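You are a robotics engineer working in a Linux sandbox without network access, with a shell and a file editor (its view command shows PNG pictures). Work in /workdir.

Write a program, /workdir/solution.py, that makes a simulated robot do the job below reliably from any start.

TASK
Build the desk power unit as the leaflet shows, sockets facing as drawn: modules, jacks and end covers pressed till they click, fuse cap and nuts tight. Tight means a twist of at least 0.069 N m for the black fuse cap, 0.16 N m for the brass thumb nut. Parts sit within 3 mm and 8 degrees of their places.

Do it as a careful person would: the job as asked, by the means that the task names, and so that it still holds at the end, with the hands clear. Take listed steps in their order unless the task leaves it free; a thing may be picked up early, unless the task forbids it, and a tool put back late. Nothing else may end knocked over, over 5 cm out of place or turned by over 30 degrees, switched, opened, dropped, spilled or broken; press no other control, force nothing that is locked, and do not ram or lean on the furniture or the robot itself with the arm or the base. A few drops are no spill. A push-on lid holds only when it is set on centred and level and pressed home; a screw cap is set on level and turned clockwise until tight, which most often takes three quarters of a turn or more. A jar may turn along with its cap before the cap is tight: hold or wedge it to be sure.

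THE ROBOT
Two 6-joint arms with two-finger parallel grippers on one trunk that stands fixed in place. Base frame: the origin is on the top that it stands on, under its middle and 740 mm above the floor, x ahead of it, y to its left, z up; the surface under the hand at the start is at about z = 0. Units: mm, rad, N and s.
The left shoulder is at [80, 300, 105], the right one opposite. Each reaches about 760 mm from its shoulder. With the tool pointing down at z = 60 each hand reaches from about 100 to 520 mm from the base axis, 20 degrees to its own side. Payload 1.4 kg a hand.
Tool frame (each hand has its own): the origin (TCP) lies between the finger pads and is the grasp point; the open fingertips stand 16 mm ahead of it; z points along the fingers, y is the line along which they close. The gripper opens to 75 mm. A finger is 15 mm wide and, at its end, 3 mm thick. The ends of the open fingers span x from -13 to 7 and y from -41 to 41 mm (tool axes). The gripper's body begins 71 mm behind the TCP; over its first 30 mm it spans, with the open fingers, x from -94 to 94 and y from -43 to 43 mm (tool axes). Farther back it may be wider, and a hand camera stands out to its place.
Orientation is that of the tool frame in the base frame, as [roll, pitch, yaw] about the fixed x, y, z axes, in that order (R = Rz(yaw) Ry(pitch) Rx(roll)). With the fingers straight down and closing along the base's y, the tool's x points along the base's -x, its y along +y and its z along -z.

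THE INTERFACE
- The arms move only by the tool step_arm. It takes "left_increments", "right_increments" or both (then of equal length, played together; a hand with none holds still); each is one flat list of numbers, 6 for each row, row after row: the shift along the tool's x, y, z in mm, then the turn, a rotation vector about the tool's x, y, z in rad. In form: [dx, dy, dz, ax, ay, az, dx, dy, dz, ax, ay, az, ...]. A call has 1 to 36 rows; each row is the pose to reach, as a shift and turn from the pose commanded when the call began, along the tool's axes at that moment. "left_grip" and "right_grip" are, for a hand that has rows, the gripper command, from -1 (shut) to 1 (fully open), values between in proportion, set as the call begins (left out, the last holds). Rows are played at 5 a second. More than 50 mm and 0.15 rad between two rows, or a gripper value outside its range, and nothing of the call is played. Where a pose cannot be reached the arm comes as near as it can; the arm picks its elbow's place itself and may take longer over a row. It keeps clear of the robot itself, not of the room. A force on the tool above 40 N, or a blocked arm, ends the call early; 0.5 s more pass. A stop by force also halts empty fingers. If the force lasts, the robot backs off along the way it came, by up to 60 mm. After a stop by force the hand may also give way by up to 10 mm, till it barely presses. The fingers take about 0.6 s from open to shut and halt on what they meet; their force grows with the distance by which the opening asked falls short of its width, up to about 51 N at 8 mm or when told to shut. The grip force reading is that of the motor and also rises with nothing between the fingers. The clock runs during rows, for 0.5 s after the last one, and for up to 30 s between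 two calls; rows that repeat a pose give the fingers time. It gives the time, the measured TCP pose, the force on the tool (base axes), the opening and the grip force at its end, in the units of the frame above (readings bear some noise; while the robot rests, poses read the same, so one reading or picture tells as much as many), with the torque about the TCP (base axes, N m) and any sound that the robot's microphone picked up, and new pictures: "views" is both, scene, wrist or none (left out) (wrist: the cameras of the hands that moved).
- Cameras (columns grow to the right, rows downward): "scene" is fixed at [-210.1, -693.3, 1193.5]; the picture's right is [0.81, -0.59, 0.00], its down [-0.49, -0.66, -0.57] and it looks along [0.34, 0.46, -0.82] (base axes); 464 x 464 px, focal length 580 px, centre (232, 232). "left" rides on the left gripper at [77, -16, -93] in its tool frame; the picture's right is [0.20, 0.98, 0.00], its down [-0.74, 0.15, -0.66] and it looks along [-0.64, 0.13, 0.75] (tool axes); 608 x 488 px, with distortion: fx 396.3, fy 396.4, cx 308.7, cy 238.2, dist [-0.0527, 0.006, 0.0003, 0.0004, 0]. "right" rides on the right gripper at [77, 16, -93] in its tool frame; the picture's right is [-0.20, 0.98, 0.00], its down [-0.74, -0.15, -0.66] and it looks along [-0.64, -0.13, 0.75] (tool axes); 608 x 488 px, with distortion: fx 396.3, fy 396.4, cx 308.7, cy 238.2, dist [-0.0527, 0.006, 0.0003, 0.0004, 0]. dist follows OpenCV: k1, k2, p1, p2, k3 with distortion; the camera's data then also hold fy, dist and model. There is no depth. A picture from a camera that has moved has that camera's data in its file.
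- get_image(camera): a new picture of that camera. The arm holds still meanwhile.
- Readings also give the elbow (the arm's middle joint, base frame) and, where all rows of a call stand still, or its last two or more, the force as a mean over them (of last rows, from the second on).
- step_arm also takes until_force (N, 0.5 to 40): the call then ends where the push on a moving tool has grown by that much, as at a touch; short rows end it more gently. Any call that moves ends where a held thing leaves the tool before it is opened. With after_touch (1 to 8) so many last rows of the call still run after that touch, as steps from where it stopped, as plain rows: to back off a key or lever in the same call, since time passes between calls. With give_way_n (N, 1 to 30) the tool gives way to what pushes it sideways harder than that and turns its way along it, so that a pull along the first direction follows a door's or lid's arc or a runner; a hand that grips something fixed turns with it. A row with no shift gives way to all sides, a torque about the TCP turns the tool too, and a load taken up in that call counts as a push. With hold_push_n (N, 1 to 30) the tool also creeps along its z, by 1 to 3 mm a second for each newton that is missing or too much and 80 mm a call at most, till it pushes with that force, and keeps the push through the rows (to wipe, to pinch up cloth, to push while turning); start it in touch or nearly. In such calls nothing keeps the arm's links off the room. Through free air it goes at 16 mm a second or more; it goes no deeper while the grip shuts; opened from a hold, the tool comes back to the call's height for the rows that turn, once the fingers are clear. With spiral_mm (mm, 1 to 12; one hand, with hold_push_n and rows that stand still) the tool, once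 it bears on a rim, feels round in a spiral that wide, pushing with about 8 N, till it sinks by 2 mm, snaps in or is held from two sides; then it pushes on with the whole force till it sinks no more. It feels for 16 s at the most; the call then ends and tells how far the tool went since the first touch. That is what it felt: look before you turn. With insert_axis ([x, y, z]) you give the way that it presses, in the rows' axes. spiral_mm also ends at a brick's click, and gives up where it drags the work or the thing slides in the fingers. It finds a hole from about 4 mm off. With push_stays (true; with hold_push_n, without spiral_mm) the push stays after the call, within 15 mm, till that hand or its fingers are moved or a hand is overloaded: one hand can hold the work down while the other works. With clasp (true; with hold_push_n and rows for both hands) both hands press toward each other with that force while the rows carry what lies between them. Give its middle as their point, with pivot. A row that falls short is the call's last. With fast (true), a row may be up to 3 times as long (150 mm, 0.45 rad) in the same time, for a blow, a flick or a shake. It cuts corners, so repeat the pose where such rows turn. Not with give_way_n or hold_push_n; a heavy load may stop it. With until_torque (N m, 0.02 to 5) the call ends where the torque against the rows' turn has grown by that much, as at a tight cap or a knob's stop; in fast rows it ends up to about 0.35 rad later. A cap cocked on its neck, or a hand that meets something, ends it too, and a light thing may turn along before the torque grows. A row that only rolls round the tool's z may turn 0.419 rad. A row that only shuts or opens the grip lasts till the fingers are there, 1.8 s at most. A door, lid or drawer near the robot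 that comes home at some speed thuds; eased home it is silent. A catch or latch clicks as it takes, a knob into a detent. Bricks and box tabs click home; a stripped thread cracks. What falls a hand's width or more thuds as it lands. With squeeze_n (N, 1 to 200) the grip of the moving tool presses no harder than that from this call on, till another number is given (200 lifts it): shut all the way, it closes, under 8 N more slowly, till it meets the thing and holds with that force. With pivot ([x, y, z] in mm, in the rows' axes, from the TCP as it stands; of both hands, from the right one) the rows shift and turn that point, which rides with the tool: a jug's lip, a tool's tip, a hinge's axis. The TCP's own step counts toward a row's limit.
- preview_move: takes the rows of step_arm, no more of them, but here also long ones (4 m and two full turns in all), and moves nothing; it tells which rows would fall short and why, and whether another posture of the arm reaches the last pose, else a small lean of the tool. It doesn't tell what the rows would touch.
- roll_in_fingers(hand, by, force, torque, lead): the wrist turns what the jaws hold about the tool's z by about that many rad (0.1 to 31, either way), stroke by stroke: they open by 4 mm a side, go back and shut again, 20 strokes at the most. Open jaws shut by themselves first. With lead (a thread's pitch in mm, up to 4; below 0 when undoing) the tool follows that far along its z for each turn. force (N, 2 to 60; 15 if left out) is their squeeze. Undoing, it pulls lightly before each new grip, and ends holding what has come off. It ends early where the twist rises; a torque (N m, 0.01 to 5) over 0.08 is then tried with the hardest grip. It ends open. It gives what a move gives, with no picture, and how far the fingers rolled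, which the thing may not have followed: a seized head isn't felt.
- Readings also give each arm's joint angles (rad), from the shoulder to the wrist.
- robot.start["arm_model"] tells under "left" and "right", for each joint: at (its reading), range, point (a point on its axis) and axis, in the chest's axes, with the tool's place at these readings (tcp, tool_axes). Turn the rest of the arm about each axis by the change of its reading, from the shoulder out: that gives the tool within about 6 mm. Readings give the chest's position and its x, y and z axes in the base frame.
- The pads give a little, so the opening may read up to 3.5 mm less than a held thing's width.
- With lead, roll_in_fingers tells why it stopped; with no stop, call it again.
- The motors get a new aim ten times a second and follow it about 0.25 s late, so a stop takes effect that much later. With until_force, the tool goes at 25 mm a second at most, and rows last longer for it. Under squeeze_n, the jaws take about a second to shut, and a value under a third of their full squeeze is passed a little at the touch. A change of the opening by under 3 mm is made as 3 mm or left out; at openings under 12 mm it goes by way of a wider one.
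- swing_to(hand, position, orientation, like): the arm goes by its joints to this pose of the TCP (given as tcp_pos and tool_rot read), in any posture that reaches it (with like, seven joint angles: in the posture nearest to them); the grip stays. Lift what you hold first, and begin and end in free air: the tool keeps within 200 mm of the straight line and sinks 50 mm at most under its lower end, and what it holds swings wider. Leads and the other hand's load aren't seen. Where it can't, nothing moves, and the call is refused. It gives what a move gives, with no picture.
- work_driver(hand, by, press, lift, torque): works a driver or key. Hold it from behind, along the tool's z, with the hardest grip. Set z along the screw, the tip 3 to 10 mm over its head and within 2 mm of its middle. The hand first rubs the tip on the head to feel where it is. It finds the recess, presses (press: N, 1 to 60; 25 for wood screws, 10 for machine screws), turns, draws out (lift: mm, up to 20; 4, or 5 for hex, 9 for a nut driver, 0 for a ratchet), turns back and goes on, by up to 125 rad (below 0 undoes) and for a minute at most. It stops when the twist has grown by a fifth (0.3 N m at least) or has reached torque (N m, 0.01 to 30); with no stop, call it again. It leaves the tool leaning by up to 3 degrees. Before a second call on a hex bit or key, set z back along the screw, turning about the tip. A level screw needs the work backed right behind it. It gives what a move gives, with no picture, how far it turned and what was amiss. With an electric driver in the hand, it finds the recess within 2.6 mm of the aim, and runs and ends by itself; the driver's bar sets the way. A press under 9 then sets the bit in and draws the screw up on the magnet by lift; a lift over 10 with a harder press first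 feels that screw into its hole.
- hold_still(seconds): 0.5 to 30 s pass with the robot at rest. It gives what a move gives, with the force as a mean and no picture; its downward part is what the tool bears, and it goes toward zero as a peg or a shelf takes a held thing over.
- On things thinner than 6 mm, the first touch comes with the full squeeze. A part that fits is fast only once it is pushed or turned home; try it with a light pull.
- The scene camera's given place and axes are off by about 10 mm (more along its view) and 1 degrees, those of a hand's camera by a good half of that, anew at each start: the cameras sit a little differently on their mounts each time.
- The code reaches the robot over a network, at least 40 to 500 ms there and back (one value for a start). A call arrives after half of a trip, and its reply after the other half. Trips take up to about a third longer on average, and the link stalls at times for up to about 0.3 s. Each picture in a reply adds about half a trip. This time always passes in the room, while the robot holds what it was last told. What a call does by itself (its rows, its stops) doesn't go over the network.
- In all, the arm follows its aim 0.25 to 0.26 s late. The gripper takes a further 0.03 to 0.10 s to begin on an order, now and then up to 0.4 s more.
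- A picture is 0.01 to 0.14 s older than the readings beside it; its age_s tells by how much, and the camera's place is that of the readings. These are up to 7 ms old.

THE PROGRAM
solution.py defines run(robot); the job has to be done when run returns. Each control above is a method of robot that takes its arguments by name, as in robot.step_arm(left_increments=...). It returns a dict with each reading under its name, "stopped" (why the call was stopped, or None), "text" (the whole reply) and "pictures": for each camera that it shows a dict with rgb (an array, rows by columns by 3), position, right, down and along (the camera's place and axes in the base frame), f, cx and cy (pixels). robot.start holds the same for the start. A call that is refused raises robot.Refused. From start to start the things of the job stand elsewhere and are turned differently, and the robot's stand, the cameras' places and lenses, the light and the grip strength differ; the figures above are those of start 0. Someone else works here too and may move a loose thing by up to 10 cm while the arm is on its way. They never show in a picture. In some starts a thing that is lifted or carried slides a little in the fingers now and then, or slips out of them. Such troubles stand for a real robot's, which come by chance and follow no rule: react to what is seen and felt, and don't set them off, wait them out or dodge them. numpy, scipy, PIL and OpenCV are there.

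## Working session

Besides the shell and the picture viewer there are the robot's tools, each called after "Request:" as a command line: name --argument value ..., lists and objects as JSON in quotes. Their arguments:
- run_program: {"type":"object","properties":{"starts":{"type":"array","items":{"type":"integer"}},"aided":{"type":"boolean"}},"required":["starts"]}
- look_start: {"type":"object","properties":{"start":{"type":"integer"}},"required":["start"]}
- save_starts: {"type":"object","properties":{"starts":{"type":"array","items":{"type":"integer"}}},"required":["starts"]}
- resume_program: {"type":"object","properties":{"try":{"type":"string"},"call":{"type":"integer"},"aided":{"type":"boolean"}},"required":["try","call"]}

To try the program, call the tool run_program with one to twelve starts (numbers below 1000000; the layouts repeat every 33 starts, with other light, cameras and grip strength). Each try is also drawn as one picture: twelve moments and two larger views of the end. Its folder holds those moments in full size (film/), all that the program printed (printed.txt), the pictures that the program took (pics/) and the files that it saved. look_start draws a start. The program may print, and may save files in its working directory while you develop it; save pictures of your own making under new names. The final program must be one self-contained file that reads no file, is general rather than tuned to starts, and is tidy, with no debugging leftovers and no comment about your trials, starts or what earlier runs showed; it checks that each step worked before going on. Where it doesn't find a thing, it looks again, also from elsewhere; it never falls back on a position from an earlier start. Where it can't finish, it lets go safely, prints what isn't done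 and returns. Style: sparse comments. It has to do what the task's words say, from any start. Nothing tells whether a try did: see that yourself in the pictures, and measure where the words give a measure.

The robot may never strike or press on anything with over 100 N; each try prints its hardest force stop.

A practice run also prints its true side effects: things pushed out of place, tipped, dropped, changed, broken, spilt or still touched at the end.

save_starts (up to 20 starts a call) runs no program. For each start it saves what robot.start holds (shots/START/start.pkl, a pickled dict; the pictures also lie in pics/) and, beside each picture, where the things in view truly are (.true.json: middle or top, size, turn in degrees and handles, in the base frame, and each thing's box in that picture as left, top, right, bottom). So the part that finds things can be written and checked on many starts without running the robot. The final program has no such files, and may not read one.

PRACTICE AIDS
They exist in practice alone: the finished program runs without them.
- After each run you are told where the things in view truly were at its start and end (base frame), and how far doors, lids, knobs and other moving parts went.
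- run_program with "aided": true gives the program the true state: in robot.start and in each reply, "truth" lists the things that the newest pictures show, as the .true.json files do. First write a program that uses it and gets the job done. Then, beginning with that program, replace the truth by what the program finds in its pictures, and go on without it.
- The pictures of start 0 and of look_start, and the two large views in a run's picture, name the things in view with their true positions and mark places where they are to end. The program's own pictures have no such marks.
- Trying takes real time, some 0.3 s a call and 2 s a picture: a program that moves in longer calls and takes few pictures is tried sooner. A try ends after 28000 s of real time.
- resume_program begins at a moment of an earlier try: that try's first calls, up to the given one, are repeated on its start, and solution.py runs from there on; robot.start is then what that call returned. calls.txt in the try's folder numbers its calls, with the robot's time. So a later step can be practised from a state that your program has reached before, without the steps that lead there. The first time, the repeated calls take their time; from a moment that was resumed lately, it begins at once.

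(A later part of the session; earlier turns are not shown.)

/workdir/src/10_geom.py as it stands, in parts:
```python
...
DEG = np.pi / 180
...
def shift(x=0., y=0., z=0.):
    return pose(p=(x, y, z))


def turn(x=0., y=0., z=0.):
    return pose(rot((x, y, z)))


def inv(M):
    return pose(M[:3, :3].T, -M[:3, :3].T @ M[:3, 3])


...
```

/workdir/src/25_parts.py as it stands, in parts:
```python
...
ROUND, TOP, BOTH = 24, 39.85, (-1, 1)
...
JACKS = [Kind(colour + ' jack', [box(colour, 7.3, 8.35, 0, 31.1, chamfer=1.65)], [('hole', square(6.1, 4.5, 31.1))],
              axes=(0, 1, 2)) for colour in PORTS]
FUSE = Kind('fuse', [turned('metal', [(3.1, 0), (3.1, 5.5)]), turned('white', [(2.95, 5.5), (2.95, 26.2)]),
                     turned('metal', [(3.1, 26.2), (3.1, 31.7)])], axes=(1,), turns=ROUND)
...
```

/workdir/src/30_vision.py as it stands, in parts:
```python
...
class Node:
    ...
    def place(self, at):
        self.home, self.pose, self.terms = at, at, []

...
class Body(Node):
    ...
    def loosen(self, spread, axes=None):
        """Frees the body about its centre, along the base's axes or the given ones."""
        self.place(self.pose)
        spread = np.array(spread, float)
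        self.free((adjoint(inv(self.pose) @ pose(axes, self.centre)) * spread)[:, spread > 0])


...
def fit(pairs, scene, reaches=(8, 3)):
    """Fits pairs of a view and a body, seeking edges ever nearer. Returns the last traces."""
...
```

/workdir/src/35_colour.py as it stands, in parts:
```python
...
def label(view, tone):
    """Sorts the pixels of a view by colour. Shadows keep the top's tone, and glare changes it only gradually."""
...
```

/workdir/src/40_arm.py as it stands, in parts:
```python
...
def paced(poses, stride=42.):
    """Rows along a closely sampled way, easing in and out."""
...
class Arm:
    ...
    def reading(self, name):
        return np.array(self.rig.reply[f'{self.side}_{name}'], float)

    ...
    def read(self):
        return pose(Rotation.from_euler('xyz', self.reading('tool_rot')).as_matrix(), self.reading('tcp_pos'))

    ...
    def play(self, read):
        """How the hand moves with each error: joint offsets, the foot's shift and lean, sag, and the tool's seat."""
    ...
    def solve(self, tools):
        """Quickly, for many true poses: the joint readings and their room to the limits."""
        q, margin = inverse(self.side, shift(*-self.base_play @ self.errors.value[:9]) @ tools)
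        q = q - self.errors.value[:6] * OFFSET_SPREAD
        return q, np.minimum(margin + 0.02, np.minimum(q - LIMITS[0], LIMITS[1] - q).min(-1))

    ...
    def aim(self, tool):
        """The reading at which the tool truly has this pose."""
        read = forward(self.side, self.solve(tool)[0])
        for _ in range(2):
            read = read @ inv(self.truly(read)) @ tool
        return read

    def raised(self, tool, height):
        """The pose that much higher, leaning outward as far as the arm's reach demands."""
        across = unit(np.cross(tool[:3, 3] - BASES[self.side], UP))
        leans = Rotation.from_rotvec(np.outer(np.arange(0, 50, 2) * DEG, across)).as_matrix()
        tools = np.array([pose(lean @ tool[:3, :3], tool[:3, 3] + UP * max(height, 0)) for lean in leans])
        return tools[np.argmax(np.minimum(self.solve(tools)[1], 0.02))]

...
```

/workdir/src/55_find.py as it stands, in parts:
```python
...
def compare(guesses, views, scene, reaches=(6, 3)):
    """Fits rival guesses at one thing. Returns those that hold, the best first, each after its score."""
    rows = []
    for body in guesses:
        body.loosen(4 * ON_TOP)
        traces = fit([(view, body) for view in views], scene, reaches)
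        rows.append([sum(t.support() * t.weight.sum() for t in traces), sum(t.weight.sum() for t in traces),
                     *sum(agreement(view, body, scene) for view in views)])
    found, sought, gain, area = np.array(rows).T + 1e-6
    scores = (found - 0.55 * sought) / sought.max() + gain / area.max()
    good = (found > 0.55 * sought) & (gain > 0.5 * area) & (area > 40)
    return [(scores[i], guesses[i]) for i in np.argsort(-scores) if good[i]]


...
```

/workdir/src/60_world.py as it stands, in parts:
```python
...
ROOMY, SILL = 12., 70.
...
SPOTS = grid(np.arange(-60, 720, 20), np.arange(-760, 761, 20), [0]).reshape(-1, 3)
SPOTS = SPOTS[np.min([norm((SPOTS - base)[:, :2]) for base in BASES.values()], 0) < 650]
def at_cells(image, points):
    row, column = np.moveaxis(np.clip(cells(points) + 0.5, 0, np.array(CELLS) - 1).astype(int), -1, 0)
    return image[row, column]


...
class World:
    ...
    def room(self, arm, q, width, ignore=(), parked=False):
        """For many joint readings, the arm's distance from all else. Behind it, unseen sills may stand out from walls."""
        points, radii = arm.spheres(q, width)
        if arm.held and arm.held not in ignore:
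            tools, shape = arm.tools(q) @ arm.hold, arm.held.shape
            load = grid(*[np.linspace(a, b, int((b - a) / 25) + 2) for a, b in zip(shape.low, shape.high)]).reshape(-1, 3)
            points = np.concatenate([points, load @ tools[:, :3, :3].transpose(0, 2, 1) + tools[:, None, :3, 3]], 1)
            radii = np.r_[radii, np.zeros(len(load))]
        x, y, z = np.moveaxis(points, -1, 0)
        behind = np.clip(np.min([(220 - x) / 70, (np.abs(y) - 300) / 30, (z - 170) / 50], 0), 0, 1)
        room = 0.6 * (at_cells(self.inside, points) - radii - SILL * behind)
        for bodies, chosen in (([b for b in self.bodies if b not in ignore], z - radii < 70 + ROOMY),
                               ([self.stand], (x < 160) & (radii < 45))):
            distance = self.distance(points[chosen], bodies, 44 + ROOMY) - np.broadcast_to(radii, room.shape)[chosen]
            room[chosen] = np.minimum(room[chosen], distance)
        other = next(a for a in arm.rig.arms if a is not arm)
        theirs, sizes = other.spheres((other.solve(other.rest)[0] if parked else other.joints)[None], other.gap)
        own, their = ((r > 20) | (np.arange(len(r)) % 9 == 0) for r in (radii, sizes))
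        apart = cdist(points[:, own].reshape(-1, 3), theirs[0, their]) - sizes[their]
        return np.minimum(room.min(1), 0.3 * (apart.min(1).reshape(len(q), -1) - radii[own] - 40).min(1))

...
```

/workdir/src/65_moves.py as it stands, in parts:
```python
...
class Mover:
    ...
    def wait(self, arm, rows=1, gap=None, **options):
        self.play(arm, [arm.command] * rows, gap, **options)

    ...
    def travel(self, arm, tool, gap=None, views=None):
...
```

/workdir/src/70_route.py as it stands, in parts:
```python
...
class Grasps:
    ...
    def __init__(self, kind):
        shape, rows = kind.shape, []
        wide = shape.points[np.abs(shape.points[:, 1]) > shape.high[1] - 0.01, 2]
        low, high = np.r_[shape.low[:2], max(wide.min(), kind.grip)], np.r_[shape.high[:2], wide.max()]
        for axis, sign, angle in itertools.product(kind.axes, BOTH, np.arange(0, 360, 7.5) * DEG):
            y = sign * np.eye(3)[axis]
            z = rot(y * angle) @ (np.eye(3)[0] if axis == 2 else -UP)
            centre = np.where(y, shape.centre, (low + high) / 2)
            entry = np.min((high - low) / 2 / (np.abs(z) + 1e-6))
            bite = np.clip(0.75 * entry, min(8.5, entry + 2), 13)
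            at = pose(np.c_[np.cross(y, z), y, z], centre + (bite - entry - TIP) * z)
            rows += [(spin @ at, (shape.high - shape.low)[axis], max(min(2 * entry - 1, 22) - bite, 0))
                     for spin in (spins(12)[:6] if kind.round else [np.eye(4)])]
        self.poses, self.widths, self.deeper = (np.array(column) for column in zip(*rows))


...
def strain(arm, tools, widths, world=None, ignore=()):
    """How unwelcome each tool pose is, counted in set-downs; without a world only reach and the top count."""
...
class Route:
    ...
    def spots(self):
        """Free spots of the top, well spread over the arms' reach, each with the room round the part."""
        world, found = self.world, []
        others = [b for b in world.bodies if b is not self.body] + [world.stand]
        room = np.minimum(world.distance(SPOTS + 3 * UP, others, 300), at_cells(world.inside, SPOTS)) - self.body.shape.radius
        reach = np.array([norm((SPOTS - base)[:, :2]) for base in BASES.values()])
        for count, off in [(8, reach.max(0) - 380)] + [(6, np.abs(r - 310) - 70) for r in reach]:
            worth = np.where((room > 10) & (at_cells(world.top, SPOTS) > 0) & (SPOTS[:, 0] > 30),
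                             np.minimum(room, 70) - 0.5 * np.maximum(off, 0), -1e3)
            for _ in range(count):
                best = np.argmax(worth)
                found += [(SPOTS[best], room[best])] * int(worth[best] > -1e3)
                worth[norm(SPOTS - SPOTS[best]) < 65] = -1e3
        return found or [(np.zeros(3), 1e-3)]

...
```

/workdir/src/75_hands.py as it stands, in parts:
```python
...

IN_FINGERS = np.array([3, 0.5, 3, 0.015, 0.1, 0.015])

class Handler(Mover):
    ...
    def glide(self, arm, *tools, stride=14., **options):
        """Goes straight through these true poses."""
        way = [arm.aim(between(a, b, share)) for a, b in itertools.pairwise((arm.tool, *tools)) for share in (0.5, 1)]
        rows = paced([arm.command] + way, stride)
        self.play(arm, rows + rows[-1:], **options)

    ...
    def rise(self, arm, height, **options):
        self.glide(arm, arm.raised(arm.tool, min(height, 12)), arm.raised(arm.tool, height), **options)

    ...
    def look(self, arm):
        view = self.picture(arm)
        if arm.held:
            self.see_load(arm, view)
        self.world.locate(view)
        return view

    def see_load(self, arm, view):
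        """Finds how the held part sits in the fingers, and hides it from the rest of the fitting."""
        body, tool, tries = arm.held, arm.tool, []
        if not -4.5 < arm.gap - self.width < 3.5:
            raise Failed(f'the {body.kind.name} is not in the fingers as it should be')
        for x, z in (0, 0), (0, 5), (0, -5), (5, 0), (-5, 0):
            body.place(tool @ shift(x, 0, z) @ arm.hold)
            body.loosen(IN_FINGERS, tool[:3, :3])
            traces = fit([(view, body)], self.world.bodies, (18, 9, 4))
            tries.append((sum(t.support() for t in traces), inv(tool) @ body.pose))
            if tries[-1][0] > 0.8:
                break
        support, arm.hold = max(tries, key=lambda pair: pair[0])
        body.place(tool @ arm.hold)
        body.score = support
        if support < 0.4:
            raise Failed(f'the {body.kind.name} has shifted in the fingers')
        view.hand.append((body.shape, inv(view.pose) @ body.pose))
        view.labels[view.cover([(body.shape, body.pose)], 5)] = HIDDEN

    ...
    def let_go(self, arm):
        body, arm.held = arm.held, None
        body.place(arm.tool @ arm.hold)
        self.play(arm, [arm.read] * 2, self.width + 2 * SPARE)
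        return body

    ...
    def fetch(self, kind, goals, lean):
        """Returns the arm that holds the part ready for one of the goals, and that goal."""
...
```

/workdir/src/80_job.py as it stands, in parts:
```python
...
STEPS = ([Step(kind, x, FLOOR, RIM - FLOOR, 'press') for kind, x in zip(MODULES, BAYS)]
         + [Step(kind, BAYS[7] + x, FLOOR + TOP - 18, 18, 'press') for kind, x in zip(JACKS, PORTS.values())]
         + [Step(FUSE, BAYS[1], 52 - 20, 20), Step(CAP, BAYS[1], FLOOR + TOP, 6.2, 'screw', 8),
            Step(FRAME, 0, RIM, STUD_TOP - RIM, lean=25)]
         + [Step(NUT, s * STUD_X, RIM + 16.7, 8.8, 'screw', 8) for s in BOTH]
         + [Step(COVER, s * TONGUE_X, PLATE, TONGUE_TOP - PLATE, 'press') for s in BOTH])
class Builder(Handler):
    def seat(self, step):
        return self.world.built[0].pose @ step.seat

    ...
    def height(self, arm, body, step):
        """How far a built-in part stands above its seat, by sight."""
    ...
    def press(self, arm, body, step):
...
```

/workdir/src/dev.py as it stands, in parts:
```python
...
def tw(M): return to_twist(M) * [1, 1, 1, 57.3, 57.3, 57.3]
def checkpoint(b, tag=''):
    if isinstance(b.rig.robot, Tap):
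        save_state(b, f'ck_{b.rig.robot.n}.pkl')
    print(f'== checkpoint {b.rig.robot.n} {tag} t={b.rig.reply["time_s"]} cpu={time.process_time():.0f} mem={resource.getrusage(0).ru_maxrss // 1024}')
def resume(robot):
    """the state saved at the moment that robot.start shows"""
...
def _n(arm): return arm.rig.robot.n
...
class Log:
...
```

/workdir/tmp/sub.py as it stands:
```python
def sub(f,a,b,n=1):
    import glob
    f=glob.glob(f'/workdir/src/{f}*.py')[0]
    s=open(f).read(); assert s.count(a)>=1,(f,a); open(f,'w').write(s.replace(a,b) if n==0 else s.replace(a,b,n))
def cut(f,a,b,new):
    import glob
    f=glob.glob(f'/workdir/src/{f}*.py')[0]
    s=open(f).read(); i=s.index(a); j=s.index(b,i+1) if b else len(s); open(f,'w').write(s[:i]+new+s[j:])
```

View /workdir/tmp/m.png

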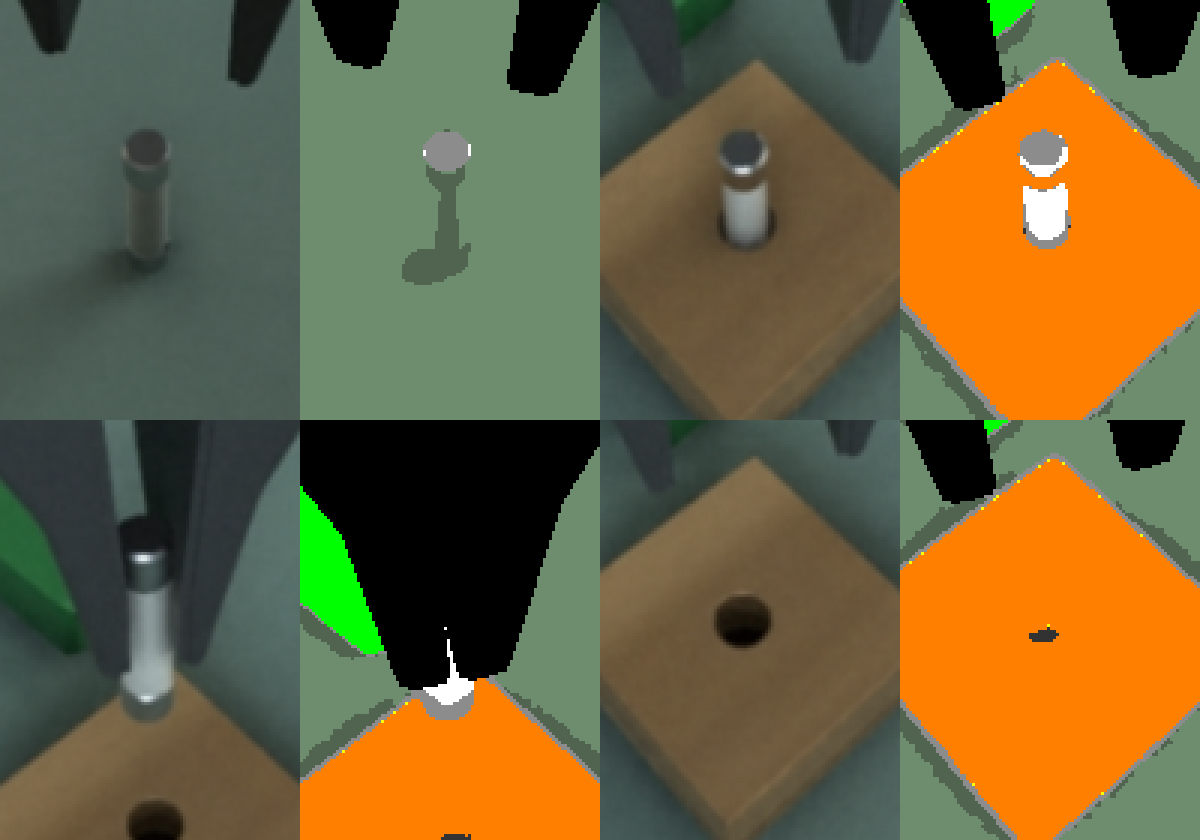

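```bash
cd /workdir; python - <<'E'
exec(open('tmp/sub.py').read())
sub('55','''    good = (found > 0.55 * sought) & (gain > 0.5 * area) & (area > 40)
''','''    shiny = np.array([body.kind is FUSE for body in guesses])
    good = (found > (0.55 + 0.1 * shiny) * sought) & (shiny | (gain > 0.5 * area) & (area > 40))
''')
sub('80','FLOOR + TOP - 18, 18','FLOOR + TOP - 19, 19')
sub('75','''        for x, z in (0, 0), (0, 5), (0, -5), (5, 0), (-5, 0):
            body.place(tool @ shift(x, 0, z) @ arm.hold)
            body.loosen(IN_FINGERS, tool[:3, :3])
            traces = fit([(view, body)], self.world.bodies, (18, 9, 4))
''','''        for x, z in (0, 0), (0, 0), (0, 5), (0, -5), (5, 0), (-5, 0):
            body.place(tool @ shift(x, 0, z) @ arm.hold)
            body.loosen(IN_FINGERS * (SLIPPED if tries else 1), tool[:3, :3])
            traces = fit([(view, body)], self.world.bodies, (18, 9, 4) if tries else (8, 3))
''')
sub('75','''IN_FINGERS = np.array([3, 0.5, 3, 0.015, 0.1, 0.015])''','''IN_FINGERS, SLIPPED = np.array([0.8, 0.5, 0.8, 0.012, 0.012, 0.012]), np.array([4, 1, 4, 1, 8, 1])''')
sub('70','''max(min(2 * entry - 1, 22) - bite, 0))''','''max(min(2 * entry - 1, 22) - bite, 0) * (not kind.round))''')
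sub('70','''(SPOTS[:, 0] > 30)''','''(SPOTS[:, 0] > 110)''')
sub('60','''        room = 0.6 * (at_cells(self.inside, points) - radii - SILL * behind)
''','''        room = 0.6 * (np.minimum(at_cells(self.inside, points) - SILL * behind, x + 55 + np.maximum(z - 220, 0) * 3) - radii)
''')
E
cat > src/x5.py <<'E'


def report(b, arm, tag):
    r = b.rig.reply
    print(' ', _n(arm), tag, arm.tool[:3, 3].round(1), 'lag', tw(inv(arm.command) @ arm.read).round(1), 'F', r[arm.side + '_wrist_force'], 'M', r[arm.side + '_moment'], 'gap', arm.gap, r[arm.side + '_gripper_force'])

def arc(b, arm, centre, grasp, width, body):
    tools = np.array([centre @ turn(z=-a) @ grasp for a in np.arange(0, 720, 4) * DEG])
    good = strain(arm, tools, width, b.world, [body]) < 3
    q = arm.solve(tools)[0]
    good[1:] &= np.abs(np.diff(q[:, 5])) < 0.3
    runs = ndimage.label(good)[0]
    return tools[runs == np.argmax(np.bincount(runs, minlength=2)[1:]) + 1]

def probe(b, step, depths):
    kind = step.kind
    arm, goal = b.fetch(kind, shift(z=step.entry / 2) @ b.seat(step) @ kind.twins[::1 + kind.round], step.lean)
    goal = shift(z=-step.entry / 2) @ goal
    if step.finish == 'screw':
        A = arc(b, arm, shift(z=step.entry) @ goal, inv(arm.hold), b.width, arm.held); print('arc', 4 * len(A))
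        goal = shift(z=-step.entry) @ A[0] @ arm.hold
    tool = lambda h: shift(z=h) @ goal @ inv(arm.hold)
    b.travel(arm, arm.raised(tool(step.entry), 14), views='wrist'); b.look(arm)
    for _ in range(2):
        b.glide(arm, tool(step.entry + 3), stride=6, views='wrist'); b.look(arm)
        print('   part', tw(inv(goal) @ arm.tool @ arm.hold).round(1))
    checkpoint(b, kind.name + ' above')
    for d in depths:
        b.play(arm, [arm.aim(tool(step.entry - d))] * 2, views='wrist'); report(b, arm, f'd{d}'); b.look(arm)
        print('   part', tw(inv(goal) @ arm.tool @ arm.hold).round(1))
        if arm.reading('wrist_force')[2] > 6: break
    return arm, goal

def strokes(b, arm, goal, step, n, squeeze):
    body = arm.held; grasp = inv(arm.hold); h = (arm.tool @ arm.hold - goal)[2, 3]
    for k in range(n):
        A = arc(b, arm, shift(z=h) @ goal, grasp, b.width, body)
        if k:
            b.play(arm, paced([arm.command] + [arm.aim(shift(z=12) @ T) for T in A[::-1]]) + [arm.aim(A[0])] * 2); report(b, arm, 'back')
            b.wait(arm, 5, 0, squeeze_n=squeeze[min(k, len(squeeze) - 1)])
        for part in np.array_split(A, 3):
            rows = paced([arm.command] + [arm.aim(shift(z=-1.5) @ T) for T in part])
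            b.play(arm, rows + rows[-1:] * 2); report(b, arm, 'turn')
        if arm.held: b.world.built.append(b.let_go(arm))
        else: b.wait(arm, 2, b.width + 12)
        report(b, arm, 'open')
        b.rise(arm, 12, views='wrist')
        h = b.height(arm, body, step)
        checkpoint(b, f'stroke {k}')

def run(robot):
    with Log():
        b = resume(robot)
        if any(x.kind in JACKS for x in b.world.built):
            step = STEPS[13]
            arm, goal = probe(b, step, (0, 2, 4, 7, 12, 16))
            b.world.built.append(b.let_go(arm)); b.rise(arm, 30, views='wrist'); b.height(arm, b.world.built[-1], step)
            checkpoint(b, 'fuse')
            step = STEPS[14]
            arm, goal = probe(b, step, (0, 2, 4, 6, 8, 10))
            strokes(b, arm, goal, step, 5, [10])
        else:
            step = STEPS[15]
            arm, goal = probe(b, step, (0, 2, 4, 7, 12, 18, 23, 26))
            b.world.built.append(b.let_go(arm)); b.rise(arm, 30, views='wrist'); b.height(arm, b.world.built[-1], step)
            checkpoint(b, 'frame')
            step = STEPS[18]
            arm, goal = probe(b, step, (0, 2, 4, 7, 12, 15, 18))
            b.world.built.append(b.let_go(arm)); b.rise(arm, 30, views='wrist'); b.height(arm, b.world.built[-1], step)
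            b.press(arm, b.world.built[-1], step)
            checkpoint(b, 'cover')
            step = STEPS[16]
            arm, goal = probe(b, step, (0, 2, 4, 6, 8, 10))
            strokes(b, arm, goal, step, 7, [12])
E
./mk x5; echo '/workdir/runs/011_start11/ck_173.pkl' > tmp/resume.txt; ls runs/010_start5/ck*; grep == runs/010_start5/trace.txt
```

```text
runs/010_start5/ck_28.pkl
runs/010_start5/ck_45.pkl
runs/010_start5/ck_63.pkl
runs/010_start5/ck_80.pkl
== checkpoint 28  t=126.0 cpu=25 mem=167
== checkpoint 45 fuse module t=170.6 cpu=29 mem=167
== checkpoint 63 white socket t=210.4 cpu=33 mem=167
== checkpoint 80 data module t=252.7 cpu=38 mem=167
```

Request:
resume_program --try "011_start11" --call 173

```text
start 11: the program ran to its end; ended at 717 s after 79 calls; force stops 1, the hardest at 45 N; side effects: none; picture: runs/012_start11/film.png
truly, at the start (base frame, mm): cartridge fuse middle [423.0, -176.0, 21.0], turned -93.0 degrees; fascia frame middle [379.0, 162.0, 9.0], turned -88.0 degrees; black switch module middle [182.0, 231.0, 11.0], turned -127.0 degrees; yellow fuse module middle [245.0, 518.0, 23.0], turned -102.0 degrees; white socket module middle [188.0, 445.0, 20.0], turned -125.0 degrees; white socket module middle [371.0, 426.0, 20.0], turned -74.0 degrees; white socket module middle [298.0, 433.0, 20.0], turned -89.0 degrees; red socket module middle [555.0, 457.0, 20.0], turned 127.0 degrees; grey charger module middle [334.0, 549.0, 11.0], turned -65.0 degrees; black data module middle [209.0, -192.0, 20.0], turned -52.0 degrees; blue number module middle [302.0, -279.0, 11.0], turned -104.0 degrees; blue data jack middle [70.0, 91.0, 7.0], turned -47.0 degrees; green data jack middle [476.0, -202.0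, 7.0], turned -179.0 degrees; orange data jack middle [464.0, 37.0, 7.0], turned -38.0 degrees; purple data jack middle [513.0, -145.0, 7.0], turned -148.0 degrees; black fuse cap middle [404.0, -245.0, 10.0], turned 79.0 degrees
truly, at the end (base frame, mm): fascia frame middle [379.0, 162.0, 9.0], turned -88.0 degrees; black switch module middle [182.0, 231.0, 11.0], turned -127.0 degrees; yellow fuse module middle [284.0, 294.0, 29.0], turned -92.0 degrees; white socket module middle [188.0, 445.0, 20.0], turned -125.0 degrees; white socket module middle [371.0, 426.0, 20.0], turned -74.0 degrees; white socket module middle [284.0, 260.0, 26.0], turned -90.0 degrees; red socket module middle [555.0, 457.0, 20.0], turned 127.0 degrees; grey charger module middle [334.0, 549.0, 11.0], turned -65.0 degrees; black data module middle [284.0, 35.0, 26.0], turned -90.0 degrees; blue number module middle [302.0, -279.0, 11.0], turned -104.0 degrees; blue data jack middle [70.0, 91.0, 7.0], turned -47.0 degrees; green data jack middle [476.0, -202.0, 7.0], turned -179.0 degrees; orange data jack middle [284.0, 25.0, 42.0], turned 90.0 degrees; purple data jack middle [284.0, 4.0, 42.0], turned 90.0 degrees; black fuse cap middle [284.0, 294.0, 56.0], turned 30.0 degrees; brass thumb nut middle [396.0, -93.0, 7.0], turned 125.0 degrees
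```

```bash
cd /workdir; echo '/workdir/runs/010_start5/ck_80.pkl' > tmp/resume.txt; cut -c1-200 runs/012_start11/trace.txt | grep -v ' load gap\| look \| glide \| wait ' | head -150
```

```text
resume /workdir/runs/011_start11/ck_173.pkl 0.5
 take fuse at [ 424. -177.   21.] up 1.0 right tilt 0 w 6 cost 1.2 via [[160.0, 20.0]]
  175 inspect fuse True [0.01 0.04 0.   0.   0.   1.46] fuse 1.16
 put [160.  20.   0.] up 1.0 tilt 0
 take fuse at [161.  20.  16.] up 1.0 left tilt 0 w 6 cost 0.1 via []
  184 inspect fuse True [ 0.02 -0.02  0.    0.    0.   -2.21] fuse 0.07
   part [ 0.9  0.2 23.1  0.1 -0.3  0.3]
   part [ 0.4  0.1 23.4  0.1 -0.3  0.2]
== checkpoint 190 fuse above t=543.0 cpu=4 mem=132
  191 d0 [284.7 293.1  87.3] lag [-0.1  0.  -0.3  0.1  0.3 -0.1] F [1.6, 0.4, 1.4] M [-0.02, 0.0, 0.01] gap 5.5 11.6
   part [ 0.2  0.2 20.3  0.1 -0.3  0.2]
  192 d2 [284.3 292.8  85.3] lag [ 0.1 -0.4 -0.3  0.1  0.4 -0.2] F [1.2, -0.8, 0.6] M [0.02, 0.03, 0.01] gap 5.5 11.9
   part [ 0.4  0.4 18.4  0.3 -0.7  0.1]
  193 d4 [284.3 293.4  82.8] lag [ 0.4  0.1  0.1  0.3  0.4 -0.2] F [1.2, 0.4, 0.9] M [0.0, 0.06, 0.02] gap 5.5 11.7
   part [ 0.5  0.6 16.1  0.4 -0.6  0.1]
  194 d7 [284.4 292.1  79.6] lag [-0.3 -0.9  0.4  0.1  0.2 -0. ] F [2.1, 0.1, 1.1] M [-0.01, 0.0, 0.03] gap 5.5 12.1
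   part [ 0.1  0.5 12.5  0.  -0.1  0. ]
  195 d12 [284.3 292.5  75.4] lag [ 0.  -0.6 -0.5  0.   0.2 -0. ] F [-1.0, 0.9, 0.9] M [-0.05, 0.06, 0.01] gap 5.5 11.4
   part [-0.1  0.4  8.5  0.1 -0.1 -0. ]
  196 d16 [284.2 292.9  71. ] lag [ 0.3 -0.3 -0.   0.1  0.2  0.1] F [1.3, -0.6, 0.5] M [0.02, 0.06, 0.03] gap 5.5 11.3
   part [ 0.2  0.6  3.9  0.   0.  -0.1]
  198 HEIGHT fuse -5.3 sup 0.83 [ 0.   0.1 -5.3] slack [-0.14  0.42 -0.06  0.07  0.02 -0.04]
== checkpoint 198 fuse t=555.2 cpu=8 mem=132
 take fuse cap at [ 405. -246.   10.] up 1.0 right tilt 0 w 21 cost 1.2 via [[160.0, 20.0]]
  200 inspect fuse cap True [-0.01 -0.01  0.    0.    0.   -0.53] fuse cap 1.27
 put [160.  20.   0.] up 1.0 tilt 0
 take fuse cap at [160.  20.  10.] up 1.0 left tilt 0 w 21 cost 0.1 via []
  209 inspect fuse cap True [ 0.   -0.    0.    0.    0.    1.56] fuse cap 1.3
arc 252
   part [ 0.9  0.5  9.6 -0.2  0.  -0.1]
   part [ 0.9  0.1  9.  -0.2  0.1 -0.2]
== checkpoint 216 fuse cap above t=604.1 cpu=12 mem=132
  217 d0 [284.5 294.5  76.3] lag [ 0.6 -0.4 -0.3 -0.2 -0.1  0.2] F [0.1, -0.3, 1.5] M [0.0, 0.02, -0.04] gap 20.0 26.4
   part [ 0.6  0.   6.3 -0.3  0.2 -0.2]
  218 d2 [284.3 294.2  74.5] lag [ 0.6 -0.  -0.3 -0.2 -0.2  0.1] F [0.5, -0.3, 0.9] M [0.04, -0.05, 0.02] gap 20.0 26.5
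   part [ 0.6  0.2  4.4 -0.3  0.2 -0.3]
  219 d4 [284.3 294.5  74.1] lag [ 0.4 -0.2 -1.8  0.   0.2  0. ] F [0.8, 1.2, 8.6] M [0.1, 0.15, 0.03] gap 20.0 26.1
   part [ 0.7  0.1  4.3  0.1 -0.1 -0.1]
  220 turn [284.2 293.3  74. ] lag [ 1.1 -0.2 -1.1 -0.1  0.2 -0.3] F [-1.5, -0.3, 3.5] M [0.06, -0.1, 0.05] gap 20.0 26.9
  221 turn [283.8 293.1  73.5] lag [ 0.4 -0.3 -0.6 -0.1  0.3 -0.4] F [3.1, 0.1, 3.9] M [-0.01, 0.03, -0.01] gap 20.0 27.1
  222 turn [283.9 294.2  73.2] lag [ 0.9  0.1 -0.4  0.1  0.3 -0.6] F [0.2, -0.4, 3.2] M [0.02, -0.09, 0.07] gap 20.0 26.5
  223 open [284.  294.1  72.9] lag [-0.   0.1  0.3  0.1 -0.  -0.1] F [0.7, 0.2, 0.6] M [0.01, 0.01, -0.01] gap 33.0 0.1
  224 HEIGHT fuse cap 2.4 sup 0.92 [-0.2  0.3  2.4] slack [-0.42 -0.26 -0.39  0.06  0.26 -0.08]
== checkpoint 224 stroke 0 t=622.0 cpu=14 mem=132
  225 back [284.3 294.7  73.1] lag [ 0.2 -0.3 -0.7 -0.1  0.   0.2] F [-0.3, -0.2, 1.2] M [0.02, 0.01, 0.06] gap 33.0 0.0
  227 turn [285.5 293.4  71.1] lag [-0.  -1.  -0.2  0.1 -0.  -0.5] F [-1.6, 1.2, 1.9] M [-0.01, 0.01, 0.08] gap 20.2 12.2
  228 turn [284.7 291.9  70.8] lag [-1.  -0.6  0.1  0.1 -0.1 -0.3] F [-0.5, 0.9, -0.2] M [-0.02, 0.03, 0.04] gap 20.2 11.8
  229 turn [283.3 293.5  70.7] lag [ 0.1 -0.   0.2  0.2  0.1 -0.8] F [0.6, -0.8, 0.6] M [0.01, -0.09, 0.04] gap 20.2 12.5
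  230 open [283.2 293.6  70.6] lag [ 0.1 -0.1  0.3  0.2  0.1 -0.6] F [1.8, -1.5, 0.0] M [0.02, 0.01, 0.04] gap 33.2 0.1
  231 HEIGHT fuse cap 1.3 sup 0.9 [-0.1  0.2  1.3] slack [-0.59 -0.18 -0.28  0.13  0.27 -0.08]
== checkpoint 231 stroke 1 t=645.7 cpu=15 mem=132
  232 back [283.5 294.6  70.8] lag [-0.2  0.4  0.5 -0.1  0.   0.1] F [1.4, 0.8, 0.6] M [-0.02, 0.04, 0.0] gap 33.2 0.0
  234 turn [285.5 293.5  69.9] lag [-0.1 -1.  -0.1  0.3  0.  -0.6] F [-0.5, 0.4, 2.4] M [-0.04, 0.05, 0.05] gap 20.2 9.8
  235 turn [284.8 291.9  69.7] lag [-1.1 -0.6  0.2  0.  -0.1 -0.2] F [2.0, 0.2, 3.3] M [-0.04, 0.03, 0.02] gap 20.2 10.9
  236 turn [282.6 292.4  69.3] lag [-1.2 -0.   0.6  0.1 -0.2 -1. ] F [-2.1, -0.2, 0.5] M [0.03, -0.1, 0.13] gap 20.5 11.7
  237 open [283.4 293.   69.5] lag [-0.4  0.4  0.4  0.1 -0.3 -0.4] F [-1.9, -0.8, -1.2] M [-0.04, 0.02, 0.04] gap 32.5 0.1
  238 HEIGHT fuse cap 0.3 sup 0.91 [-0.2  0.1  0.3] slack [-0.62 -0.17 -0.09  0.11  0.33  0.01]
== checkpoint 238 stroke 2 t=669.5 cpu=16 mem=132
  239 back [284.  293.2  71.2] lag [ 1.2  0.8 -0.9 -0.3 -0.   0.2] F [0.5, 1.6, 1.6] M [-0.01, 0.02, -0.03] gap 32.5 0.0
  241 turn [285.2 293.3  68.8] lag [ 0.3 -0.8  0.  -0.1  0.2 -0.6] F [0.5, 1.0, 1.0] M [0.0, -0.01, 0.09] gap 20.2 10.8
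  242 turn [284.8 292.   68.8] lag [-1.1 -0.5  0.1 -0.1 -0.3 -0.8] F [2.4, -0.5, 0.6] M [-0.05, 0.05, 0.09] gap 20.2 11.3
  243 turn [283.4 293.8  68.7] lag [ 0.3 -0.1  0.2  0.2  0.1 -1.5] F [1.8, -1.2, 1.3] M [0.01, -0.07, 0.15] gap 20.5 12.1
  244 open [283.8 293.1  68.3] lag [ 0.   0.6  0.5  0.2  0.1 -0.4] F [1.6, -1.0, 0.3] M [0.0, -0.01, 0.03] gap 32.5 0.2
  245 HEIGHT fuse cap 0.3 sup 0.93 [-0.2  0.1  0.3] slack [-0.29 -0.45 -0.25  0.14  0.24 -0.27]
== checkpoint 245 stroke 3 t=693.3 cpu=17 mem=132
  246 back [283.7 293.9  70.8] lag [ 0.5  0.6 -0.4  0.   0.1  0.3] F [0.2, 0.4, 1.7] M [0.01, 0.01, -0.05] gap 32.5 0.1
  248 turn [284.9 292.7  69. ] lag [ 0.9 -1.  -0.1 -0.2  0.2 -1. ] F [-3.4, 0.9, -0.8] M [-0.08, -0.06, 0.17] gap 20.2 10.1
  249 turn [283.7 292.7  68.9] lag [ 0.2 -0.7 -0.   0.1  0.  -1.1] F [2.3, 0.2, -0.4] M [-0.03, 0.06, 0.15] gap 20.2 10.4
  250 turn [281.9 292.5  69. ] lag [-1.6 -0.7 -0.1  0.1 -0.4 -1. ] F [-1.3, -1.8, 1.8] M [0.05, -0.02, 0.14] gap 20.5 12.1
  251 open [282.3 292.3  69. ] lag [-1.6 -0.2 -0.1  0.1 -0.3 -0.5] F [-2.0, 0.3, 0.4] M [-0.06, 0.04, 0.03] gap 32.5 0.0
  252 HEIGHT fuse cap 0.3 sup 0.91 [-0.2  0.2  0.3] slack [-0.06 -0.31 -0.31  0.21  0.2  -0.2 ]
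== checkpoint 252 stroke 4 t=716.8 cpu=18 mem=132
```

Request:
resume_program --try "010_start5" --call 80

```text
start 5: the program ran to its end; ended at 643 s after 141 calls; force stops 1, the hardest at 45 N; side effects: none; picture: runs/013_start5/film.png
truly, at the start (base frame, mm): cartridge fuse middle [526.0, -274.0, 21.0], turned -106.0 degrees; fascia frame middle [454.0, 1.0, 9.0], turned 87.0 degrees; black switch module middle [194.0, 253.0, 22.0], turned -81.0 degrees; yellow fuse module middle [254.0, 328.0, 23.0], turned -78.0 degrees; white socket module middle [382.0, 270.0, 20.0], turned -71.0 degrees; white socket module middle [273.0, 424.0, 20.0], turned -79.0 degrees; red socket module middle [502.0, 274.0, 20.0], turned 21.0 degrees; grey charger module middle [324.0, 511.0, 11.0], turned -9.0 degrees; black data module middle [173.0, -107.0, 20.0], turned -66.0 degrees; blue number module middle [298.0, -288.0, 11.0], turned 155.0 degrees; blue data jack middle [232.0, -308.0, 7.0], turned -94.0 degrees; green data jack middle [383.0, -359.0, 7.0], turned -8.0 degrees; black fuse cap middle [279.0, -378.0, 10.0], turned -142.0 degrees; brass thumb nut middle [355.0, -55.0, 7.0], turned 110.0 degrees; black end cover middle [356.0, 413.0, 9.0], turned 180.0 degrees; brass thumb nut middle [520.0, -389.0, 7.0], turned -144.0 degrees
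truly, at the end (base frame, mm): fascia frame middle [282.0, -3.0, 37.0], turned 90.0 degrees; black switch module middle [194.0, 253.0, 22.0], turned -81.0 degrees; yellow fuse module middle [282.0, 144.0, 29.0], turned -91.0 degrees; white socket module middle [200.0, 469.0, 20.0], turned -84.0 degrees; white socket module middle [283.0, 111.0, 26.0], turned -90.0 degrees; white socket module middle [273.0, 424.0, 20.0], turned -79.0 degrees; red socket module middle [502.0, 274.0, 20.0], turned 21.0 degrees; grey charger module middle [324.0, 511.0, 11.0], turned -9.0 degrees; black data module middle [283.0, -115.0, 26.0], turned -90.0 degrees; blue number module middle [298.0, -288.0, 11.0], turned 155.0 degrees; blue data jack middle [232.0, -308.0, 7.0], turned -94.0 degrees; green data jack middle [383.0, -359.0, 7.0], turned -8.0 degrees; orange data jack middle [223.0, -255.0, 7.0], turned 101.0 degrees; purple data jack middle [360.0, -167.0, 7.0], turned 38.0 degrees; black fuse cap middle [279.0, -378.0, 10.0], turned -142.0 degrees; brass thumb nut middle [282.0, 196.0, 53.0], turned -103.0 degrees
```

```bash
cd /workdir; cut -c1-200 runs/013_start5/trace.txt | grep -v ' load gap\| look \| glide \| wait \|== check\| back \| open ' | head -150
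```

```text
resume /workdir/runs/010_start5/ck_80.pkl 0.4
 take fascia frame at [453.   0.   8.] up 1.0 left tilt -15 w 58 cost 0.4 via []
  82 inspect fascia frame True [-0.05  0.    0.    0.    0.   -0.  ] fascia frame 1.28
   part [-0.4 -1.2 28.  -0.6  0.2 -0.1]
   part [-0.5 -1.3 27.5 -0.6  0.3 -0.1]
  90 d0 [282.1   0.5  71.4] lag [-0.4 -0.6  1.1  0.6  0.2 -0. ] F [-0.2, 0.6, 0.4] M [-0.02, 0.01, 0.0] gap 57.7 29.4
   part [ 0.6 -0.5 24.8 -0.5  0.1 -0.1]
  91 d2 [281.9   0.2  69.4] lag [-0.7 -0.8  1.2  0.5  0.1 -0. ] F [-0.3, 0.4, -0.3] M [0.03, 0.02, -0.01] gap 57.7 29.9
   part [ 0.6 -0.5 22.2 -0.6  0.2 -0.1]
  92 d4 [282.1   0.9  67.3] lag [-0.1 -0.5  1.2  0.6  0.2  0. ] F [2.0, -0.5, -1.2] M [0.06, 0.05, 0.03] gap 57.7 30.1
   part [ 0.6 -0.5 19.9 -0.6  0.2 -0.1]
  93 d7 [282.3   0.3  64. ] lag [-0.6 -0.3  1.6  0.5  0.1 -0.1] F [2.8, -1.7, -1.8] M [0.01, 0.07, 0.04] gap 57.7 29.3
   part [ 0.6 -0.4 17.3 -0.5  0.1 -0.1]
  94 d12 [282.3   0.5  60.1] lag [-0.7 -0.3  0.5  0.4 -0.1  0.1] F [0.8, -0.4, -0.2] M [-0.02, 0.03, 0.07] gap 57.7 29.9
   part [ 1.1 -0.3 13.4 -0.6 -0.1 -0.1]
  95 d18 [282.5   0.5  52.5] lag [-0.5 -0.1  2.1 -0.4  0.2  0.2] F [2.6, -1.3, -0.9] M [0.03, 0.06, 0.04] gap 57.7 29.8
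   part [ 0.8 -0.1  5.3  0.8  0.2 -0.1]
  96 d23 [282.6   0.8  49.5] lag [-0.7  0.   0.1 -0.4  0.4  0.1] F [-0.2, 0.8, -0.1] M [0.06, -0.05, -0.03] gap 57.7 29.9
   part [ 0.9 -0.1  3.   0.5  0.5 -0.1]
  97 d26 [283.    1.   46.6] lag [-0.6  0.4 -0.  -0.3  0.2  0. ] F [1.3, -0.7, 1.6] M [-0.08, -0.05, -0.01] gap 57.7 29.5
   part [ 1.2 -0.2 -0.3 -0.2 -0.2 -0.1]
  99 HEIGHT fascia frame -1.0 sup 0.87 [ 0.1 -0.3 -1. ] slack [ 0.41  0.45  1.04 -0.27  0.08 -0.21]
 take end cover at [356. 412.   9.] up 0.0 left tilt 0 w 39 cost 3.2 via [[420.0, 41.0], [380.0, 340.0]]
  100 inspect end cover True [ 0. -0.  0. -0.  0.  0.] end cover 1.09
 put [420.  41.   9.] up 0.0 tilt -0
 take end cover at [420.  60.   9.] up 0.0 left tilt 45 w 58 cost 1.9 via [[380.0, 340.0]]
  109 inspect end cover True [ 0.    0.    0.01  0.01 -0.   -0.  ] end cover 1.4
   [113] stopped in row 2 (left hand): the force on the tool passed its limit at 45 N (the readings are from after the stop); the commanded pose is now the measured one
trying again: the left arm was stopped: stopped in row 2 (left hand): the force on the tool passed its limit at 45 N (the readings are from after the stop); the commanded pose is now the measured one
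 take end cover at [419.  60.   9.] up 0.0 left tilt -45 w 58 cost 2.0 via [[180.0, 160.0]]
  115 inspect end cover True [ 0.  0.  0.  0.  0. -0.] end cover 1.19
 put [380. 340.   0.] up 1.0 tilt 46
trying again: the left hand does not get to its place
 take end cover at [504. 378.   9.] up 0.0 left tilt -45 w 58 cost 2.0 via [[180.0, 160.0]]
  127 inspect end cover True [ 0.   -0.02  0.01 -0.04  0.    0.  ] end cover 1.23
 put [420. 120.   0.] up 1.0 tilt 42
trying again: the left hand does not get to its place
 take end cover at [428. 122.  19.] up 1.0 left tilt -8 w 58 cost 0.5 via []
  146 inspect end cover True [-0.02 -0.    0.    0.    0.    0.23] end cover 1.29
   part [ 1.  -0.6 24.1  0.1 -1.6  0.4]
   part [ 0.3  1.1 25.   0.3 -0.5  0.3]
  155 d0 [282.8 222.7  66.2] lag [-0.8  0.1 -1.4 -0.1 -0.3  0. ] F [-1.2, 1.4, 3.4] M [-0.13, 0.06, 0.03] gap 57.4 26.8
   part [ 0.7  0.4 23.4  0.1 -0.3  0.2]
  156 d2 [282.9 222.9  66.5] lag [-0.9  0.1 -3.7 -0.  -0.2 -0.1] F [1.9, 0.1, 11.4] M [-0.22, 0.31, -0.01] gap 57.4 27.1
   part [ 0.7  0.4 23.4  0.1 -0.3  0.2]
  158 HEIGHT end cover -7.2 sup 0.48 [ 0.  -0.  -7.2] slack [-0.63  0.56  1.94  0.27 -0.01 -0.13]
  162 HEIGHT end cover 5.7 sup 0.49 [ 1.1 -0.1  5.7] slack [-0.83  1.    1.24  0.23  0.03  0.2 ]
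 take thumb nut at [354. -56.   7.] up 1.0 left tilt 0 w 25 cost 0.1 via []
  163 inspect thumb nut True [ 0.   -0.01  0.    0.    0.    0.34] thumb nut 1.2
arc 248
   part [-0.4  0.2 12.4  0.  -0.4 -0.5]
   part [-0.1 -0.1 11.5  0.2 -0.3 -0.3]
  171 d0 [282.9 193.7  75.2] lag [ 0.1  0.5 -0.   0.1 -0.1  0.1] F [-0.5, 0.1, -1.5] M [0.03, 0.01, 0.0] gap 24.1 29.9
   part [ 0.1  0.4  8.9 -0.2 -0.1 -0.2]
  172 d2 [283.1 193.3  73.6] lag [ 0.5  0.4 -0.5  0.3 -0.   0.3] F [0.6, -0.1, 0.7] M [0.01, 0.03, -0.01] gap 24.1 29.9
   part [ 0.2 -0.5  7.4 -0.3 -0.1 -0.2]
  173 d4 [283.4 193.9  72.1] lag [-0.1  0.  -1.1  0.4  0.  -0.1] F [4.0, 0.3, 4.7] M [-0.02, 0.24, -0.02] gap 24.1 29.8
   part [ 0.5 -0.5  5.9 -0.4 -0.1  0.1]
  174 d6 [283.8 194.2  71.7] lag [-0.3 -0.5 -2.6  0.5  0.1 -0.1] F [2.9, 0.9, 11.0] M [-0.01, 0.08, 0.02] gap 24.1 29.3
   part [ 0.5 -0.6  5.6 -0.5  0.1 -0.1]
  175 turn [282.1 193.   71.7] lag [ 0.3 -1.3 -1.3  0.5  0.  -0.8] F [2.3, 0.0, 0.3] M [0.14, 0.15, 0.05] gap 24.1 29.7
  176 turn [280.4 195.   71.6] lag [ 0.1 -2.1 -1.3  0.3  0.2 -0.6] F [0.6, -1.3, 0.3] M [0.02, 0.06, 0.08] gap 24.1 29.9
  177 turn [282.2 197.6  70.9] lag [-0.3 -2.5 -0.5  0.8  0.1 -1. ] F [-0.5, 0.0, 4.1] M [-0.11, -0.1, 0.08] gap 24.1 30.1
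  179 HEIGHT thumb nut 6.0 sup 0.92 [-0.7  0.6  6. ] slack [ 2.13  0.41 -0.43  0.1   0.09  0.47]
  182 turn [279.8 193.6  72.4] lag [ 2.3  0.1 -1.7 -0.   0.1 -0.4] F [-1.5, 2.9, 1.6] M [-0.02, -0.01, 0.05] gap 24.1 10.0
  183 turn [281.2 196.8  71.9] lag [ 1.3 -0.6 -1.2 -0.3  0.3 -0.2] F [2.3, -2.2, 2.2] M [0.0, 0.15, 0.07] gap 24.1 10.0
  184 turn [284.9 196.6  71.9] lag [ 1.5 -0.2 -1.2  0.2  0.3 -0.4] F [2.7, -0.7, -1.1] M [0.11, 0.03, 0.06] gap 24.1 10.0
  186 HEIGHT thumb nut 5.7 sup 0.89 [-0.9  0.6  5.7] slack [ 2.46 -0.11 -0.88  0.3  -0.08  0.34]
  189 turn [281.  194.1  71.7] lag [ 1.1  0.1 -1.2 -0.1  0.2 -0.5] F [-1.6, 1.1, -1.1] M [-0.02, -0.03, 0.08] gap 23.7 8.6
  190 turn [281.3 196.4  71.2] lag [ 0.9 -0.7 -0.8 -0.1  0.1 -0.4] F [1.9, -0.5, 3.5] M [0.04, 0.13, 0.04] gap 23.7 8.0
  191 turn [283.5 196.1  71.1] lag [-0.  -0.4 -0.7  0.1  0.4 -0.5] F [2.6, -1.6, 1.1] M [0.09, 0.06, 0.08] gap 24.1 8.5
  193 HEIGHT thumb nut 5.0 sup 0.88 [-0.9  0.4  5. ] slack [ 2.28 -0.09 -1.1   0.32 -0.07  0.27]
  196 turn [280.5 193.9  70.5] lag [ 1.6  0.1 -0.8 -0.1  0.5 -0.6] F [-3.9, 0.4, -0.2] M [0.0, -0.01, 0.04] gap 23.7 10.0
  197 turn [280.9 196.3  70.3] lag [ 1.  -1.  -0.6  0.1  0.7 -0.2] F [1.9, 0.2, -0.1] M [0.02, 0.09, 0.05] gap 23.7 9.9
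  198 turn [284.4 196.8  70. ] lag [ 1.1 -0.7 -0.3  0.3  0.6 -0.5] F [0.4, -0.8, 0.7] M [-0.03, -0.06, 0.04] gap 23.7 9.5
  200 HEIGHT thumb nut 4.2 sup 0.87 [-0.7  0.4  4.2] slack [ 2.48 -0.15 -0.91  0.33 -0.13  0.25]
  203 turn [281.3 194.2  68.8] lag [ 0.7  0.1  0.1  0.   0.2 -0.6] F [-2.8, 0.6, 0.2] M [0.0, -0.01, 0.03] gap 23.7 9.5
  204 turn [281.6 195.7  68.7] lag [ 0.1 -0.7  0.1  0.1  0.3 -0.3] F [2.6, 0.2, -0.5] M [-0.01, 0.05, 0.09] gap 23.7 9.1
  205 turn [283.3 196.   69.2] lag [-0.3 -0.5 -0.3  0.5  0.  -0.2] F [2.9, -2.3, -0.8] M [0.03, -0.04, 0.08] gap 23.7 9.8
  207 HEIGHT thumb nut 3.4 sup 0.87 [-0.7  0.4  3.4] slack [ 3.   -0.29 -1.02  0.35 -0.06  0.27]
  210 turn [279.7 193.5  68.7] lag [ 2.5 -0.  -0.5  0.1  0.3 -0.6] F [-2.9, 0.7, 0.5] M [-0.04, 0.0, 0.06] gap 23.7 9.7
  211 turn [280.7 196.8  68.9] lag [ 1.6 -1.1 -0.7  0.4  0.7 -0.4] F [0.7, 0.1, 0.1] M [0.08, 0.01, 0.09] gap 23.7 8.9
  212 turn [284.6 197.2  68.6] lag [ 1.4 -0.9 -0.5  0.4  0.3 -0.6] F [1.6, -1.2, -0.3] M [-0.04, -0.04, 0.05] gap 23.7 9.3
  214 HEIGHT thumb nut 2.8 sup 0.87 [-0.7  0.4  2.8] slack [ 2.3   0.36 -1.    0.28 -0.07  0.43]
  217 turn [280.5 194.5  68.8] lag [ 1.4  0.7 -1.3 -0.4  0.3 -0.3] F [0.6, -0.4, 3.1] M [0.09, 0.0, 0.0] gap 23.7 10.0
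  218 turn [281.2 196.4  68.9] lag [ 1.  -0.7 -1.4 -0.2  0.4 -0.7] F [1.4, -0.7, -1.2] M [0.05, 0.04, 0.02] gap 23.7 9.6
  219 turn [284.2 196.4  68.4] lag [ 0.7 -0.4 -0.9  0.1  0.4 -0.4] F [-2.7, 1.0, 1.8] M [-0.08, -0.05, 0.05] gap 23.7 9.4
  221 HEIGHT thumb nut 2.1 sup 0.87 [-0.7  0.4  2.1] slack [ 2.37  0.19 -0.96  0.3  -0.05  0.3 ]
```

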